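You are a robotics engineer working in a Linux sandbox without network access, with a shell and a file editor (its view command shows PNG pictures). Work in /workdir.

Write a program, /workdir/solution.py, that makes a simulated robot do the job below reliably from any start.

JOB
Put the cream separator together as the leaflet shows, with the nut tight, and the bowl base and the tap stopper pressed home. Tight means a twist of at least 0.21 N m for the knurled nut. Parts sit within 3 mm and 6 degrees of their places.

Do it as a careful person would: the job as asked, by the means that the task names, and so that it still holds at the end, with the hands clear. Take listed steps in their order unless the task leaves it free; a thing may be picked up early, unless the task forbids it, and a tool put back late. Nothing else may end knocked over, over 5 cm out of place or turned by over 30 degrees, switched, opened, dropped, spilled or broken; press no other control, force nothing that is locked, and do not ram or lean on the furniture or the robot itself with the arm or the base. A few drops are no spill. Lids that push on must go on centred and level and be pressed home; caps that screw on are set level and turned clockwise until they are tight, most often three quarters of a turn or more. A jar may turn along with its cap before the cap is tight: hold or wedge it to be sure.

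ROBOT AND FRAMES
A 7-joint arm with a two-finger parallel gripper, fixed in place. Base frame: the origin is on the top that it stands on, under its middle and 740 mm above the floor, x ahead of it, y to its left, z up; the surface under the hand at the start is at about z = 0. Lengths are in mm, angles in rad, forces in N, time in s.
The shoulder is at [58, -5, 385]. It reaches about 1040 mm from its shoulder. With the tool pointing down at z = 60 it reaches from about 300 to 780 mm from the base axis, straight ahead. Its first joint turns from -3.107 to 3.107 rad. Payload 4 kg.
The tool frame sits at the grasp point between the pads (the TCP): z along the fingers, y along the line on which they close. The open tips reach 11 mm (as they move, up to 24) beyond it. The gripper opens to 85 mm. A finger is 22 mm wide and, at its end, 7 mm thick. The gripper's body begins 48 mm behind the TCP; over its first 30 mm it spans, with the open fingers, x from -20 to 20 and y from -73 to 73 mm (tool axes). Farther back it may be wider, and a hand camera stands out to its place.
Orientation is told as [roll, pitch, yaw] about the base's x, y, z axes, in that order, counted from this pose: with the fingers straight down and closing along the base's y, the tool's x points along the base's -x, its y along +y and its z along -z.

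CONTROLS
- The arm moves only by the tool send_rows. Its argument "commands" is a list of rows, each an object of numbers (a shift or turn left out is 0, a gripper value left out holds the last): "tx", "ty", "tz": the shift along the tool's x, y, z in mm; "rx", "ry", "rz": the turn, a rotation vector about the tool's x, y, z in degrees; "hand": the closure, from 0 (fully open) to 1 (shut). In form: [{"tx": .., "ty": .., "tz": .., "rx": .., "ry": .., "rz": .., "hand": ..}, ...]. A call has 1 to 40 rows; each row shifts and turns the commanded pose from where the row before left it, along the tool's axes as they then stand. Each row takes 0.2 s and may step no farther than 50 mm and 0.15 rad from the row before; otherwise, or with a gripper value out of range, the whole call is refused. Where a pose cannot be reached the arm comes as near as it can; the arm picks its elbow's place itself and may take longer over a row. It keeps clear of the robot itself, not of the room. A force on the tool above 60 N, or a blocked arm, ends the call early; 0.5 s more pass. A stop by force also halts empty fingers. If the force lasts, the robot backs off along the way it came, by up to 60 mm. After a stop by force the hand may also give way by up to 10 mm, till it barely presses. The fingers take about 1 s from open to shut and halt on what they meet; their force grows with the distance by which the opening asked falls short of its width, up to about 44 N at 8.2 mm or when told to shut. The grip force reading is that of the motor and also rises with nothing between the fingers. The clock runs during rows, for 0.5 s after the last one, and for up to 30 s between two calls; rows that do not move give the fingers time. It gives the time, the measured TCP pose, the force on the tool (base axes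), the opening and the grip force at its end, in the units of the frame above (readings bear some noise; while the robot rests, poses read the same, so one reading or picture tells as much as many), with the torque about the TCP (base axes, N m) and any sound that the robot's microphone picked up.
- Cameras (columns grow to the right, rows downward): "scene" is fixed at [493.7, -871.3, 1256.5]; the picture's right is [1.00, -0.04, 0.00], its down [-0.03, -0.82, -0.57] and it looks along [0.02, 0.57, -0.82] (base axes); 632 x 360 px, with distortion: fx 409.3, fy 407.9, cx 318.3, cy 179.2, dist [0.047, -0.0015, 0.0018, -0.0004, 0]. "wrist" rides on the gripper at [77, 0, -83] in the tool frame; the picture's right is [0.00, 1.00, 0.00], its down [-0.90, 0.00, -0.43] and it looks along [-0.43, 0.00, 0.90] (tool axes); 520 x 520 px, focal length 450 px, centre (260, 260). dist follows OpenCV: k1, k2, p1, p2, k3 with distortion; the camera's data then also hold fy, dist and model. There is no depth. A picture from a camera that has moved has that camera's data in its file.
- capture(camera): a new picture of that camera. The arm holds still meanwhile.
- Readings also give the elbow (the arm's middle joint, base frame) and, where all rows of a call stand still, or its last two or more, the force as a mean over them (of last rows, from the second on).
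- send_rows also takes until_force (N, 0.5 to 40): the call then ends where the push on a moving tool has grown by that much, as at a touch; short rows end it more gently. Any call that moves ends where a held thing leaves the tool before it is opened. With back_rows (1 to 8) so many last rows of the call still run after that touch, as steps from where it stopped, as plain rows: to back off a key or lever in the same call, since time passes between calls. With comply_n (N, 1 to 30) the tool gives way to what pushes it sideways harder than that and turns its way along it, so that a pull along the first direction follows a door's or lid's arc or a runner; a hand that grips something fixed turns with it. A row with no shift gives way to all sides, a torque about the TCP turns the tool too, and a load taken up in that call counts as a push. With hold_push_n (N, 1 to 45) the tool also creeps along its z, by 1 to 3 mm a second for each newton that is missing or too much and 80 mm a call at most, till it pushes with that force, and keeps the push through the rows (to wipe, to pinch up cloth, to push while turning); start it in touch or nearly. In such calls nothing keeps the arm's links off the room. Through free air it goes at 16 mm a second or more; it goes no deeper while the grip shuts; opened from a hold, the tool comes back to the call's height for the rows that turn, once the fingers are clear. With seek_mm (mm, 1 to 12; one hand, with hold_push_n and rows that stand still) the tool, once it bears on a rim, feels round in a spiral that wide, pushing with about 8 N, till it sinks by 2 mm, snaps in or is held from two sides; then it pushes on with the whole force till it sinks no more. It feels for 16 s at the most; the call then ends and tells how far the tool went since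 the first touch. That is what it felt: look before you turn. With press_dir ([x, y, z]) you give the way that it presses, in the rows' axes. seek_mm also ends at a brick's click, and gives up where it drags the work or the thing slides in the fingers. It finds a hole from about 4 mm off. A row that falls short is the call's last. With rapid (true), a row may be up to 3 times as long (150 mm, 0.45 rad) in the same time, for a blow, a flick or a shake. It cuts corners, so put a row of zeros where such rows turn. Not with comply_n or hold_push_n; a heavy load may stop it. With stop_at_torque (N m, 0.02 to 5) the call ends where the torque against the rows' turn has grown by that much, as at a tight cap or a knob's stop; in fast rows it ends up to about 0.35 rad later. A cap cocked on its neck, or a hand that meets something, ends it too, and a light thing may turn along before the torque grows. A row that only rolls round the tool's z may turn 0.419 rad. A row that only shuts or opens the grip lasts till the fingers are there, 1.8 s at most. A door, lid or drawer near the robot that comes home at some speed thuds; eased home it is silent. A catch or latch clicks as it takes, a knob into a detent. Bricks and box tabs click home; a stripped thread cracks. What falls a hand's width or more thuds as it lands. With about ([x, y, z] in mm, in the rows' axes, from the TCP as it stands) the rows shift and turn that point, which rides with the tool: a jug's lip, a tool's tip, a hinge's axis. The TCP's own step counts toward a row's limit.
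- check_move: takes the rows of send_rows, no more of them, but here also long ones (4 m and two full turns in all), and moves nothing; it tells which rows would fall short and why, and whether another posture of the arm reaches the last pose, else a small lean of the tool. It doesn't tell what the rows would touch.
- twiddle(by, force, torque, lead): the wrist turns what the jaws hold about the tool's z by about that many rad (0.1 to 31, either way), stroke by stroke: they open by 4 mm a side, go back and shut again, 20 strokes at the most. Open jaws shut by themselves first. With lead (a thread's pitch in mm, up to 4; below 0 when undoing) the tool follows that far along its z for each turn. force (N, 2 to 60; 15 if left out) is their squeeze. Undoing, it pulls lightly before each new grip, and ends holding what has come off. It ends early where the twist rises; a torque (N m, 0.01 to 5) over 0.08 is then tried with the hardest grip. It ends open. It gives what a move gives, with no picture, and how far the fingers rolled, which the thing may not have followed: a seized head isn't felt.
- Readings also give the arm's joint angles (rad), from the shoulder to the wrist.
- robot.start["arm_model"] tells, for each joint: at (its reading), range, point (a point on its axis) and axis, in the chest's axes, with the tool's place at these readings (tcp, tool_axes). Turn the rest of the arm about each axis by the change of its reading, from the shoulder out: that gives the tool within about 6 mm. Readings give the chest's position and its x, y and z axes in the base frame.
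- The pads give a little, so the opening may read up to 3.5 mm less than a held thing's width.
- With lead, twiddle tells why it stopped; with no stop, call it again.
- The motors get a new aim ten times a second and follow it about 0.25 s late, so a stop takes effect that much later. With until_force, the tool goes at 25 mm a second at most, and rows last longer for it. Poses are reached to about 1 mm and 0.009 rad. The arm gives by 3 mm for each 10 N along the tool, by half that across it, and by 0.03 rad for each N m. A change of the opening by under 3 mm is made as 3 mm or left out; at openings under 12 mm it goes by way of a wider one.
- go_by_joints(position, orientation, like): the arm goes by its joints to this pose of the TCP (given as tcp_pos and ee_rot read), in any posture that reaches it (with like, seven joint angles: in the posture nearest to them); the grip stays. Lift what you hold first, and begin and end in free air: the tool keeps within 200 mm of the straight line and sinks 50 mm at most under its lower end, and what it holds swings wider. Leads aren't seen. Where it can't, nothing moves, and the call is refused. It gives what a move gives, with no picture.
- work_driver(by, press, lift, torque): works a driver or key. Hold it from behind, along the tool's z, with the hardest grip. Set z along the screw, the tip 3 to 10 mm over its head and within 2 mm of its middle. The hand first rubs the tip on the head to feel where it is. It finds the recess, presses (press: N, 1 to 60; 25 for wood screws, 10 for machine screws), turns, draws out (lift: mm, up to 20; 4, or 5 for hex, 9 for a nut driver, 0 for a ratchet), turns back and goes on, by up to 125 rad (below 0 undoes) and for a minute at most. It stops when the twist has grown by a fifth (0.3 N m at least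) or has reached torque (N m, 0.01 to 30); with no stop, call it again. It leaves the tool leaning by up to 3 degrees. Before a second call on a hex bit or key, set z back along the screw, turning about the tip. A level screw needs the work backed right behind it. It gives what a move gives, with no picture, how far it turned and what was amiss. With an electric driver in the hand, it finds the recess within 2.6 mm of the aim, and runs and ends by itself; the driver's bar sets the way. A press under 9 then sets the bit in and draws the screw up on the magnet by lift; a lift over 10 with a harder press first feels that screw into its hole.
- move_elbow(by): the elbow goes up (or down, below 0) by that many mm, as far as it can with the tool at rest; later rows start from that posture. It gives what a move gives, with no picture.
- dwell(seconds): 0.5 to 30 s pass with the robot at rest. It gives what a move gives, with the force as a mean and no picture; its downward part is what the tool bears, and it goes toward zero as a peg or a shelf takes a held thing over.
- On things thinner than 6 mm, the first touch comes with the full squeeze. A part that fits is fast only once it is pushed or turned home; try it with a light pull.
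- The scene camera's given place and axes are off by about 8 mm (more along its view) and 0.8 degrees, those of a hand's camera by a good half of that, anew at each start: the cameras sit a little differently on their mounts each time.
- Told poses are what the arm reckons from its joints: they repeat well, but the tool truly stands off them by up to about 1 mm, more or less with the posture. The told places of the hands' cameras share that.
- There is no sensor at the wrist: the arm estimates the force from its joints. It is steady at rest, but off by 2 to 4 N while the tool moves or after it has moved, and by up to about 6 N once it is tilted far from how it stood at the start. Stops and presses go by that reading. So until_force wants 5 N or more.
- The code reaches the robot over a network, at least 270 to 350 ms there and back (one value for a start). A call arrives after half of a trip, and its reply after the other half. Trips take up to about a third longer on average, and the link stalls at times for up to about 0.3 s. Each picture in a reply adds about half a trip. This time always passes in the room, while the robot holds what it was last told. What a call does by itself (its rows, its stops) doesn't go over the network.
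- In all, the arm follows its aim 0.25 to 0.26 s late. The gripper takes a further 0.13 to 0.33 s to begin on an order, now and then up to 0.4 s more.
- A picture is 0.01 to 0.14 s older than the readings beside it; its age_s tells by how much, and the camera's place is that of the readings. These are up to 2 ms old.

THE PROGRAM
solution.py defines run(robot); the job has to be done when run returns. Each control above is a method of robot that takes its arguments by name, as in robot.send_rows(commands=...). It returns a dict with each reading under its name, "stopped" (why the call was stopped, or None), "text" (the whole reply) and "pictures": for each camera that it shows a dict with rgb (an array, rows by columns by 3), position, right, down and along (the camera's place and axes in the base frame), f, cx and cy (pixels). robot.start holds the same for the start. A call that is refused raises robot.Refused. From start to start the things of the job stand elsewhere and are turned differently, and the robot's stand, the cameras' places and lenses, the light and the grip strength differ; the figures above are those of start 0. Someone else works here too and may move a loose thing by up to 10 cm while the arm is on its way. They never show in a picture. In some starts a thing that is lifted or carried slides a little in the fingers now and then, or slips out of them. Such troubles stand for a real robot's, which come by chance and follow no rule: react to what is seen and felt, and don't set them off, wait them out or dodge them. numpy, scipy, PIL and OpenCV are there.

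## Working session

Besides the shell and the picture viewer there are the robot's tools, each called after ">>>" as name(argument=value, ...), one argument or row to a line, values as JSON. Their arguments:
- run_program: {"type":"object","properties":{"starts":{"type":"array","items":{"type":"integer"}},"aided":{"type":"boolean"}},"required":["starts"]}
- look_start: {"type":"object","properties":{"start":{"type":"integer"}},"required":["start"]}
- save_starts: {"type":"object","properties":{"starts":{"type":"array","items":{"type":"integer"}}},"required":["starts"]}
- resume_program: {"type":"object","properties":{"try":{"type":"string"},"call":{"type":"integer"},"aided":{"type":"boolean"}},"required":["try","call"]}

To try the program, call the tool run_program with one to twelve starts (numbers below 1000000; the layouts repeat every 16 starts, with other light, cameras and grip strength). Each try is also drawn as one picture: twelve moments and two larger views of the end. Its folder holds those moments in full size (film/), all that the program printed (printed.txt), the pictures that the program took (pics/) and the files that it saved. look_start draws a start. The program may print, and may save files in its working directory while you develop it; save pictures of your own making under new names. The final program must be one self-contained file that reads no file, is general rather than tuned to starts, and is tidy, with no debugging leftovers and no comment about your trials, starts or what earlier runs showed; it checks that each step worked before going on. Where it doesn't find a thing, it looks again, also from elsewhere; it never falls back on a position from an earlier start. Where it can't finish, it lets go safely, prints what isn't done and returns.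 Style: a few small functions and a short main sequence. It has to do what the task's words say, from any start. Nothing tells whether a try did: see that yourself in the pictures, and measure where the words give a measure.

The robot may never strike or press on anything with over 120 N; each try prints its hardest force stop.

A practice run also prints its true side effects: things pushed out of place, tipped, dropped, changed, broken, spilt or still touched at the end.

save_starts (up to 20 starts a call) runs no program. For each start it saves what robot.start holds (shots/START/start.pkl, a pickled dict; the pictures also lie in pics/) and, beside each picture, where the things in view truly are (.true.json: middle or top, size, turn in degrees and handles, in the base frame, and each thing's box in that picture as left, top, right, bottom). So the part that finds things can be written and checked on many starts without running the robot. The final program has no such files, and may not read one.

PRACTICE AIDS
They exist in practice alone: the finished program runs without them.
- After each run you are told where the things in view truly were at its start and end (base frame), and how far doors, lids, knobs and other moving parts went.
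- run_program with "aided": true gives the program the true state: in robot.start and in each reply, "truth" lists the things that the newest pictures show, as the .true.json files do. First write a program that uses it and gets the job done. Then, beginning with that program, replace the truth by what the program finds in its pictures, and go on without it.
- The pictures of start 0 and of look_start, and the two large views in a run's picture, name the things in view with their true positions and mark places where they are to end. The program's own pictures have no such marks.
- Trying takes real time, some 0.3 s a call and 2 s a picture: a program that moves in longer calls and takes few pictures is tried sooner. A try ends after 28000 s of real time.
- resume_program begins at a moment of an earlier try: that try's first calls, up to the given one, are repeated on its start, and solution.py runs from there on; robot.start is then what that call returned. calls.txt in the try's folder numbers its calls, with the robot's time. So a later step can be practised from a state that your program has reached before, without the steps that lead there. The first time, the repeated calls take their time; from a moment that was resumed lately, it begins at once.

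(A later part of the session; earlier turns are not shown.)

>>> run_program(
  starts=[0],
  aided=true,
)

```text
start 0: the program ran to its end; ended at 284 s after 163 calls; force stops 0; side effects: none; picture: runs/007_start0/film.png
truly, at the start (base frame, mm): sealing ring middle [333.0, -416.0, 20.0], turned 48.0 degrees; milk distributor middle [424.0, 105.0, 28.0], turned 39.0 degrees; bowl disc middle [389.0, -361.0, 27.0], turned 48.0 degrees; bowl disc middle [441.0, -303.0, 27.0], turned 48.0 degrees; bowl disc middle [493.0, -245.0, 27.0], turned 48.0 degrees; bowl disc middle [546.0, -187.0, 27.0], turned 48.0 degrees; bowl disc middle [333.0, -311.0, 27.0], turned 48.0 degrees; bowl disc middle [385.0, -253.0, 27.0], turned 48.0 degrees; bowl disc middle [437.0, -195.0, 27.0], turned 48.0 degrees; top disc middle [489.0, -137.0, 31.0], turned 48.0 degrees; bowl hood middle [584.0, -52.0, 34.0], turned 51.0 degrees; milk spout middle [567.0, 176.0, 21.0], turned -72.0 degrees; cream spout middle [765.0, 391.0, 23.0], turned 140.0 degrees; float chamber middle [381.0, -66.0, 19.0], turned 47.0 degrees; float middle [901.0, 200.0, 12.0], turned 141.0 degrees; milk tank middle [244.0, -152.0, 37.0], turned 47.0 degrees
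truly, at the end (base frame, mm): sealing ring middle [333.0, -416.0, 20.0], turned 48.0 degrees; milk distributor middle [424.0, 105.0, 28.0], turned 39.0 degrees; bowl disc middle [389.0, -361.0, 27.0], turned 48.0 degrees; bowl disc middle [441.0, -303.0, 27.0], turned 48.0 degrees; bowl disc middle [493.0, -245.0, 27.0], turned 48.0 degrees; bowl disc middle [546.0, -187.0, 27.0], turned 48.0 degrees; bowl disc middle [333.0, -311.0, 27.0], turned 48.0 degrees; bowl disc middle [385.0, -253.0, 27.0], turned 48.0 degrees; bowl disc middle [437.0, -195.0, 27.0], turned 48.0 degrees; top disc middle [489.0, -137.0, 31.0], turned 48.0 degrees; bowl hood middle [584.0, -52.0, 34.0], turned 51.0 degrees; milk spout middle [567.0, 176.0, 21.0], turned -72.0 degrees; cream spout middle [765.0, 391.0, 23.0], turned 140.0 degrees; float chamber middle [381.0, -66.0, 19.0], turned 47.0 degrees; float middle [901.0, 200.0, 12.0], turned 141.0 degrees; milk tank middle [244.0, -152.0, 37.0], turned 47.0 degrees
  300. ] err [-1.   0.3  0.5] [-0.002  0.003  0.004] None [-0.953, 1.197, -1.765, 1.536, -1.941, -1.759, 2.48] [-1.3, -0.5, -1.0]
glide [ 269.  -348.1  131.9] err [-0.   0.3 -0.6] [-0.003 -0.002  0.003] None [-1.868, 1.363, -1.412, 2.457, -1.065, -1.335, -1.154] [-0.2, 0.3, -0.4]
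glide [ 302.5 -408.3  162.2] err [ 0.9 -0.6  0.6] [-0.002  0.001  0.005] None [-1.714, 1.276, -1.454, 1.702, -1.852, -1.422, -0.202] [0.3, 1.1, 0.7]
glide [ 320.2 -444.7  162.2] err [0.2 0.6 0.2] [ 0.003  0.007 -0.01 ] None [-1.669, 1.386, -1.56, 1.566, -1.749, -1.56, 1.267] [-2.1, 1.1, -0.8]
glide [ 357.3 -436.   162.2] err [ 0.7 -0.3  0.3] [0.    0.    0.005] None [-1.578, 1.433, -1.616, 1.504, -1.705, -1.627, 2.513] [-2.1, -0.6, -0.8]
glide [ 358.  -436.3  300. ] err [-0.2 -0.5  1.1] [-0.002  0.    -0.   ] None [-1.553, 1.203, -1.696, 1.339, -1.906, -1.77, 2.604] [-0.6, 1.5, -0.3]
glide [ 178.5 -329.9  152.2] err [-0.8  0.7 -1.1] [ 0.     0.003 -0.001] None [-2.011, 1.049, -1.306, 2.136, -1.913, -1.096, 0.028] [-1.4, 1.3, 0.4]
glide [ 192.9 -356.4  152.2] err [ 0.7 -0.6 -0.8] [-0.    -0.003 -0.002] None [-1.993, 1.189, -1.415, 2.033, -1.861, -1.271, 1.033] [-0.9, 2.0, 1.0]
glide [ 223.  -358.7  152.3] err [0.6 0.4 0. ] [-0.     0.002  0.   ] None [-1.916, 1.288, -1.511, 1.995, -1.805, -1.403, 1.948] [-1.1, 0.6, -0.6]
glide [ 244.9 -406.8  128.8] err [-0.8  0.4  0.2] [ 0.004 -0.005  0.002] None [-1.689, 1.421, -1.388, 1.365, -2.047, -1.707, 2.347] [-1.6, 1.4, 1.5]
glide [ 244.1 -406.4  300. ] err [ 0.3 -0.1  0.9] [ 0.001  0.009 -0.   ] None [-1.663, 1.094, -1.372, 1.218, -2.334, -1.874, 2.452] [-2.8, 0.2, 0.3]
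glide [665.6 318.3 114.8] err [-3.5  3.2 -0.9] [-0.009 -0.002 -0.   ] None [0.567, 0.946, 0.141, 1.73, -2.691, 0.255, -0.052] [-1.2, 0.2, -0.2]
glide [705.9 321.  145.6] err [ 0.7 -1.2  1. ] [-0.003  0.004  0.003] None [0.199, 1.012, -0.482, 1.349, -2.283, -0.452, 0.567] [-1.9, 0.4, -0.9]
glide [706.3 340.9 154.9] err [-0.6  0.5 -0. ] [-0.003 -0.004 -0.001] None [0.295, 1.086, -0.461, 1.019, -2.609, -0.829, 0.175] [-1.0, -0.7, 0.2]
glide [785.6 156.8 104.8] err [-33.8  78.7  22.1] [-0.221 -0.163 -2.9  ] None [0.295, 0.993, -0.051, 1.358, -3.042, -0.269, -3.077] [-1.5, 0.1, -1.4]
glide [825.3 148.5 135.6] err [-72.   84.3  -8.5] [ 0.062 -0.045 -2.203] None [0.281, 0.995, -0.063, 1.347, -3.047, -0.283, -3.074] [-1.7, 0.5, -1.4]
glide [831.  167.6 144.9] err [-76.8  63.9 -17.5] [ 0.328 -0.004 -2.878] None [0.26, 0.998, -0.086, 1.342, -3.054, -0.288, -3.068] [-1.5, 0.4, -1.3]
```

```bash
cd /workdir; head -85 runs/007_start0/printed.txt; python3 -c "
import pickle,cv2,numpy as np
L=pickle.load(open('runs/007_start0/log.pkl','rb'))
print([(i,l['name']) for i,l in enumerate(L)])
def sheet(ids,name,n=4):
    ims=[]
    for i in ids:
        im=L[i]['pic']['rgb'][::-1,::-1,::-1].copy(); cv2.putText(im,str(i),(240,25),0,.8,(0,255,255),2); ims.append(im)
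    while len(ims)%n: ims.append(ims[0]*0)
    cv2.imwrite(name,np.vstack([np.hstack(ims[i:i+n]) for i in range(0,len(ims),n)]))
sheet(range(0,16),'tmp/a.png');sheet(range(16,32),'tmp/b.png');sheet(range(32,48),'tmp/c.png');sheet(range(48,len(L)),'tmp/d.png')
"
```

```text
glide [520. -50. 330.] err [-0.5 -0.2 -1.6] [ 0.002 -0.002  0.002] None [0.033, 0.429, 0.213, 1.571, -0.099, 1.15, -1.408] [-0.8, 0.2, -0.4]
zero [-0.6 -0.2 -1.5] [-0.002, -0.002, 1.532]
zero [-0.6 -0.2 -1.5] [-0.002, -0.002, 1.532]
go [520. -50. 330.] err [ 0.6 -0.4 -0.7] [ 0.002 -0.002  0.001] None [] [0.031, 0.431, 0.213, 1.566, -0.099, 1.154, -1.407] [-0.9, 0.0, -0.7]
go [520. -50. 330.] err [-0.3 -0.1  0.6] [ 0.002 -0.002  0.001] None [] [0.031, 0.428, 0.213, 1.567, -0.098, 1.154, -1.407] [-0.7, -0.1, -0.6]
go [520. -50. 330.] err [-0.4  0.7 -0.7] [-0.007  0.007  0.001] None [] [0.042, 0.435, 0.215, 1.56, -0.089, 1.162, -1.419] [-0.9, 0.1, -0.4]
go [520. -50. 330.] err [ 0.6 -0.4  0.5] [ 0.001 -0.002 -0.008] None [] [0.03, 0.429, 0.211, 1.564, -0.098, 1.155, -1.398] [-0.9, -0.1, -0.3]
go [520. -50. 330.] err [-0.5  0.5  0.2] [ 0.003 -0.002  0.001] None [] [0.033, 0.428, 0.213, 1.569, -0.098, 1.154, -1.408] [-0.2, -0.9, 0.2]
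go [520. -50. 330.] err [-0.4  0.1 -0.2] [ 0.002 -0.002  0.001] None [] [0.033, 0.429, 0.213, 1.567, -0.098, 1.154, -1.407] [-0.4, -0.7, -0.1]
0.3 [-0.  -0.  -0.1] [-0.002, -0.002, 1.532] [0.033, 0.429, 0.213, 1.567, -0.098, 1.154, -1.407]
0.3 [ 1.4  -0.05 -0.2 ] [-0.002, -0.002, 1.532] [0.03, 0.429, 0.213, 1.567, -0.099, 1.154, -1.405]
0.3 [-0.2   0.01  0.  ] [-0.002, -0.002, 1.532] [0.031, 0.429, 0.213, 1.567, -0.098, 1.154, -1.405]
0.3 [0. 0. 0.] [-0.002, -0.002, 1.532] [0.031, 0.429, 0.213, 1.567, -0.098, 1.154, -1.405]
0.3 [ 1.2  -0.05 -0.  ] [-0.002, -0.002, 1.532] [0.028, 0.429, 0.215, 1.567, -0.099, 1.154, -1.403]
0.3 [-0.1 -0.1  0.1] [-0.002, -0.002, 1.532] [0.028, 0.429, 0.215, 1.567, -0.099, 1.154, -1.403]
0.3 [-0.1  0.  -0.1] [-0.002, -0.002, 1.532] [0.028, 0.429, 0.215, 1.567, -0.099, 1.154, -1.403]
0.3 [ 1.1  -0.04  0.2 ] [-0.002, -0.002, 1.532] [0.026, 0.429, 0.215, 1.567, -0.099, 1.154, -1.4]
-0.3 [-0.2   0.01  0.1 ] [-0.002, -0.002, 1.532] [0.026, 0.429, 0.215, 1.567, -0.099, 1.154, -1.4]
-0.3 [-1.    0.04 -0.1 ] [-0.002, -0.002, 1.532] [0.03, 0.429, 0.215, 1.567, -0.099, 1.154, -1.403]
-0.3 [ 0.2  -0.01 -0.  ] [-0.002, -0.002, 1.532] [0.028, 0.429, 0.215, 1.567, -0.099, 1.154, -1.403]
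-0.3 [-0.1  0.   0. ] [-0.002, -0.002, 1.532] [0.028, 0.429, 0.215, 1.567, -0.099, 1.154, -1.403]
-0.3 [-1.2   0.05  0.1 ] [-0.002, -0.002, 1.532] [0.031, 0.429, 0.213, 1.567, -0.099, 1.154, -1.405]
-0.3 [ 0.1 -0.  -0.1] [-0.002, -0.002, 1.532] [0.031, 0.429, 0.213, 1.567, -0.099, 1.154, -1.405]
-0.3 [0. 0. 0.] [-0.002, -0.002, 1.532] [0.031, 0.429, 0.213, 1.567, -0.099, 1.154, -1.405]
-0.3 [-1.01 -0.26  0.2 ] [-0.002, -0.002, 1.532] [0.033, 0.429, 0.213, 1.567, -0.098, 1.154, -1.407]
0.3 [ 0.1  0.1 -0. ] [-0.002, -0.002, 1.532] [0.033, 0.429, 0.213, 1.567, -0.098, 1.154, -1.407]
0.3 [0. 0. 0.] [-0.002, -0.002, 1.532] [0.033, 0.429, 0.213, 1.567, -0.098, 1.154, -1.407]
0.3 [0. 0. 0.] [-0.002, -0.002, 1.532] [0.033, 0.429, 0.213, 1.567, -0.098, 1.154, -1.407]
0.3 [-0.16  1.11 -0.1 ] [-0.002, -0.002, 1.532] [0.033, 0.426, 0.213, 1.573, -0.098, 1.152, -1.407]
0.3 [0.  0.  0.1] [-0.002, -0.002, 1.532] [0.033, 0.428, 0.213, 1.571, -0.098, 1.152, -1.407]
0.3 [0. 0. 0.] [-0.002, -0.002, 1.532] [0.033, 0.428, 0.213, 1.571, -0.098, 1.152, -1.407]
0.3 [0.24 0.99 0.1 ] [-0.002, -0.002, 1.532] [0.033, 0.424, 0.213, 1.576, -0.098, 1.15, -1.407]
0.3 [-0.1 -0.1  0. ] [-0.002, -0.002, 1.532] [0.033, 0.424, 0.213, 1.574, -0.098, 1.15, -1.407]
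-0.3 [ 0.1 -0.  -0. ] [-0.002, -0.002, 1.532] [0.033, 0.424, 0.213, 1.574, -0.098, 1.15, -1.407]
-0.3 [-0.44 -0.98 -0.4 ] [-0.002, -0.002, 1.532] [0.033, 0.426, 0.213, 1.571, -0.098, 1.152, -1.407]
-0.3 [0.  0.  0.1] [-0.002, -0.002, 1.532] [0.033, 0.428, 0.213, 1.571, -0.098, 1.152, -1.407]
-0.3 [0. 0. 0.] [-0.002, -0.002, 1.532] [0.033, 0.428, 0.213, 1.571, -0.098, 1.152, -1.407]
-0.3 [0. 0. 0.] [-0.002, -0.002, 1.532] [0.033, 0.428, 0.213, 1.571, -0.098, 1.152, -1.407]
-0.3 [ 0.07 -0.8   0.3 ] [-0.002, -0.002, 1.532] [0.033, 0.429, 0.213, 1.567, -0.099, 1.154, -1.407]
-0.3 [-0.  -0.  -0.1] [-0.002, -0.002, 1.532] [0.033, 0.429, 0.213, 1.567, -0.099, 1.154, -1.407]
-0.3 [0.  0.  0.1] [-0.002, -0.002, 1.532] [0.033, 0.429, 0.213, 1.567, -0.099, 1.154, -1.407]
glide [ 342.8 -271.3  284.4] err [ 1.1 -0.3  2.6] [-0.     0.007  0.   ] None [-0.309, 0.372, 0.604, 1.876, -0.244, 0.972, -1.991] [-2.3, 0.8, -1.3]
glide [ 409.  -345.3  284.4] err [ 0.2  0.  -0.2] [ 0.     0.    -0.001] None [-0.597, 0.545, 0.293, 1.546, -0.171, 1.075, -0.881] [-2.1, 0.7, -0.3]
glide [ 501.9 -310.5  284.4] err [-0.4 -0.5 -0.1] [ 0.     0.002 -0.002] None [-0.634, 0.644, -0.03, 1.346, 0.019, 1.152, -0.01] [-0.8, 0.0, -0.5]
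glide [ 503.1 -211.3  284.4] err [ 0.3  0.4 -0.3] [-0.005  0.002  0.003] None [-0.656, 0.565, -0.333, 1.534, 0.202, 1.072, 0.859] [-1.6, 0.0, -1.0]
glide [ 411.1 -174.2  284.4] err [-0.5 -0.6 -0.3] [ 0.002  0.003 -0.001] None [-0.976, 0.435, -0.698, 1.852, 0.33, 0.977, 1.923] [-2.4, 0.9, -0.9]
glide [463.4  71.4 264.3] err [ 0.1  0.9 -0. ] [ 0.003 -0.002  0.   ] None [-0.393, 0.552, -0.833, 1.826, 0.487, 0.984, 1.82] [-1.5, 0.6, -0.3]
glide [534.9  93.1 264.3] err [ 0.3 -1.  -0.4] [0.003 0.002 0.004] None [-0.108, 0.604, -0.469, 1.58, 0.298, 1.033, 0.819] [-1.6, -1.0, -0.4]
glide [581.   34.4 264.3] err [-0.   0.3  0.7] [ 0.002  0.002 -0.002] None [-0.038, 0.635, -0.169, 1.445, 0.112, 1.07, -0.084] [-2.0, -0.3, -1.5]
glide [543.  -30.  264.3] err [ 0.6 -0.2  0.5] [ 0.005  0.001 -0.004] None [0.033, 0.546, 0.15, 1.602, -0.094, 0.997, -0.984] [-1.3, 0.5, -1.0]
glide [469.2 -17.8 264.3] err [-0.1  0.6  0.2] [-0.002  0.003  0.002] None [0.304, 0.426, 0.476, 1.857, -0.237, 0.918, -2.054] [-0.4, -0.5, 0.5]
glide [569.1   9.2 151.9] err [ 0.2 -0.6  0.1] [ 0.     0.003 -0.004] None [-0.176, 0.672, -0.244, 2.138, -0.661, -0.194, -1.843] [-2.3, -0.1, -0.9]
glide [637.9   7.6 182.2] err [-0.6 -1.  -1.1] [0.002 0.003 0.007] None [0.237, 0.871, 0.435, 1.319, -0.38, 1.033, -2.101] [-2.0, -0.1, -0.2]
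glide [678.3   4.4 182.2] err [-0.   0.7  0.3] [-0.    -0.004 -0.005] None [0.049, 0.934, 0.098, 1.108, -0.091, 1.105, -0.895] [-2.3, 0.0, 0.1]
glide [689.6  40.8 182.2] err [-0.3 -0.2  0.1] [-0.002  0.004 -0.001] None [-0.019, 0.972, -0.19, 1.044, 0.175, 1.134, 0.188] [-0.8, 0.0, -1.1]
glide [689.3  40.6 300. ] err [0.7 0.2 1.5] [-0.     0.003  0.001] None [-0.012, 0.871, -0.195, 0.86, 0.152, 1.415, 0.209] [-1.6, 0.5, -1.8]
glide [712.7  72.5  90.7] err [-0.4 -0.  -0.2] [ 0.001 -0.001 -0.001] None [-0.052, 0.977, -0.246, 1.726, -0.768, -0.216, -1.798] [-1.9, 0.5, -0.8]
glide [751.   68.3 112.8] err [-0.3 -0.4 -1.6] [-0.005  0.005  0.001] None [0.257, 1.037, 0.337, 1.232, -0.485, 0.651, -1.649] [-0.9, -1.3, -0.1]
glide [763.1  78.7 118. ] err [-0.1  0.6  0.7] [-0.003 -0.006 -0.004] None [0.29, 1.197, 0.548, 0.824, -0.574, 1.129, -2.431] [-1.6, 0.7, -0.5]
glide [763.   79.3 300. ] err [0.2 0.  1.3] [0.    0.    0.001] None [0.239, 1.049, 0.576, 0.525, -0.515, 1.536, -2.536] [-1.4, 0.4, -1.0]
glide [416.8  56.7 208.3] err [-0.5 -0.2 -0.5] [-0.002  0.002 -0.004] None [0.459, 0.436, 0.401, 2.086, -0.265, 0.67, -1.597] [0.1, 1.0, 0.4]
glide [460.7  72.8 208.3] err [0.7 0.2 0.4] [0.002 0.002 0.005] None [0.267, 0.496, 0.126, 1.93, -0.089, 0.719, -0.813] [-2.8, -0.5, -0.4]
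glide [470.9 118.5 208.3] err [ 0.4  0.6 -0.9] [-0.004  0.002  0.001] None [0.178, 0.541, -0.147, 1.855, 0.115, 0.752, -0.108] [-2.3, -0.1, -0.4]
glide [533.9 136.7 175.2] err [0.2 0.4 0.3] [ 0.004 -0.003 -0.003] None [0.22, 0.974, -0.124, 1.147, 0.089, 1.431, -0.058] [-1.6, 0.8, 0.3]
glide [534.1 137.1 300. ] err [-0.4 -0.6  0.1] [-0.     0.002 -0.   ] None [0.222, 0.838, -0.129, 1.005, 0.073, 1.705, -0.049] [-0.4, -0.9, 0.7]
glide [491.  -59.1 151.9] err [-0.9  0.1 -0.4] [-0.004  0.003  0.   ] None [-0.483, 0.649, -0.435, 2.372, -0.565, -0.398, -1.92] [-1.0, -0.9, -0.3]
glide [558.8 -70.9 182.2] err [ 0.4  0.2 -0.2] [0.004 0.003 0.004] None [0.147, 0.738, 0.468, 1.623, -0.398, 0.876, -2.03] [-2.3, 1.0, -1.8]
glide [598.3 -80.  182.2] err [-0.1  0.1 -0.6] [ 0.005 -0.002 -0.005] None [-0.094, 0.777, 0.099, 1.459, -0.094, 0.908, -0.871] [-2.9, 0.7, -0.6]
glide [614.8 -45.7 182.2] err [-0.1 -0.3  0.7] [-0.002 -0.002 -0.004] None [-0.218, 0.822, -0.244, 1.389, 0.22, 0.958, 0.127] [-2.1, 0.5, -0.1]
glide [614.7 -46.  300. ] err [ 0.2 -0.5  0.1] [0.    0.002 0.004] None [-0.223, 0.686, -0.262, 1.237, 0.176, 1.237, 0.162] [-1.1, 1.2, -0.9]
glide [485.5 130.5 131.9] err [-0.4  0.7 -0. ] [-0.004  0.003  0.   ] None [-0.099, 0.745, -0.513, 2.34, -0.641, -0.475, -1.815] [-0.5, 0.1, -0.5]
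glide [552.  148.3 162.2] err [ 0.1 -0.1 -0.4] [0.003 0.003 0.001] None [0.648, 0.817, 0.595, 1.602, -0.545, 0.894, -1.918] [-2.4, 0.4, -0.8]
glide [591.8 156.6 162.2] err [-0.1  0.4  0.3] [ 0.004 -0.006  0.003] None [0.407, 0.831, 0.225, 1.429, -0.22, 0.906, -0.785] [-1.4, -0.1, 0.9]
glide [592.4 194.6 162.2] err [ 0.  -0.9 -0.2] [-0.005  0.    -0.006] None [0.293, 0.855, -0.105, 1.37, 0.106, 0.92, 0.215] [-1.9, 0.1, 0.3]
glide [592.4 193.7 300. ] err [-0.4  0.4  0.5] [-0.     0.002  0.004] None [0.286, 0.695, -0.12, 1.203, 0.086, 1.246, 0.23] [-1.9, 1.2, -1.2]
glide [362.4 -91.4 162.2] err [-0.8 -0.2  0.4] [0.002 0.    0.004] None [0.101, 0.503, 0.531, 2.278, -0.552, 0.482, -1.333] [-1.3, 0.3, -0.4]
glide [392.3 -95.4 162.2] err [ 1.2  0.7 -0.2] [-0.003  0.002 -0.003] None [-0.082, 0.515, 0.262, 2.171, -0.269, 0.487, -0.648] [-1.5, 0.3, -0.4]
glide [411.8 -72.3 162.2] err [-0.3  0.  -1.2] [-0.002  0.003 -0.002] None [-0.213, 0.525, -0.009, 2.129, 0.012, 0.483, -0.007] [-1.3, -0.3, 0.3]
glide [463.7 -83.  138.8] err [-0.3 -0.   0.4] [ 0.004 -0.003  0.003] None [-0.208, 0.871, 0.0, 1.532, -0.002, 1.143, 0.002] [-1.0, 1.1, 1.0]
glide [463.4 -83.  300. ] err [0.1 0.  0.8] [-0.     0.005 -0.   ] None [-0.208, 0.634, 0.002, 1.389, -0.002, 1.515, 0.002] [-1.2, -0.1, -1.3]
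glide [ 192.2 -177.1  236.3] err [-0.6 -0.6  0.7] [-0.007 -0.002  0.003] None [-0.314, 0.105, 0.693, 2.445, -0.119, 0.627, -1.59] [-1.8, 1.2, -0.4]
glide [ 237.1 -209.1  236.3] err [ 0.8 -0.9 -0.1] [-0.005  0.003 -0.007] None [-0.457, 0.213, 0.478, 2.302, -0.148, 0.656, -0.641] [-1.1, -0.2, -0.3]
glide [ 288.3 -188.6  236.3] err [ 0.4  1.1 -0.4] [-0.007  0.    -0.003] None [-0.492, 0.244, 0.229, 2.239, -0.079, 0.667, 0.091] [-0.7, -0.2, -0.1]
glide [ 343.8 -234.4  198.4] err [-1.  -0.3  0.5] [0.005 0.002 0.   ] None [-0.562, 0.695, 0.213, 1.684, -0.126, 1.18, 0.134] [-0.9, 0.8, 0.4]
glide [ 342.8 -234.7  300. ] err [0.1 0.1 0.5] [0.    0.005 0.001] None [-0.55, 0.539, 0.23, 1.574, -0.093, 1.435, 0.11] [-2.1, 1.4, -1.3]
[(0, 'rack'), (1, 'rack'), (2, 'rack'), (3, 'rack'), (4, 'rack'), (5, 'housing'), (6, 'housing'), (7, 'housing'), (8, 'housing'), (9, 'housing'), (10, 'base'), (11, 'base'), (12, 'base'), (13, 'base'), (14, 'nut'), (15, 'nut'), (16, 'nut'), (17, 'distributor'), (18, 'distributor'), (19, 'distributor'), (20, 'distributor'), (21, 'hood'), (22, 'hood'), (23, 'hood'), (24, 'hood'), (25, 'milk'), (26, 'milk'), (27, 'milk'), (28, 'milk'), (29, 'chamber'), (30, 'chamber'), (31, 'chamber'), (32, 'chamber'), (33, 'tank'), (34, 'tank'), (35, 'tank'), (36, 'tank'), (37, 'top'), (38, 'top'), (39, 'top'), (40, 'top'), (41, 'ring'), (42, 'ring'), (43, 'ring'), (44, 'ring'), (45, 'stopper'), (46, 'stopper'), (47, 'stopper'), (48, 'stopper'), (49, 'cream'), (50, 'cream'), (51, 'cream'), (52, 'float'), (53, 'float'), (54, 'float')]
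```

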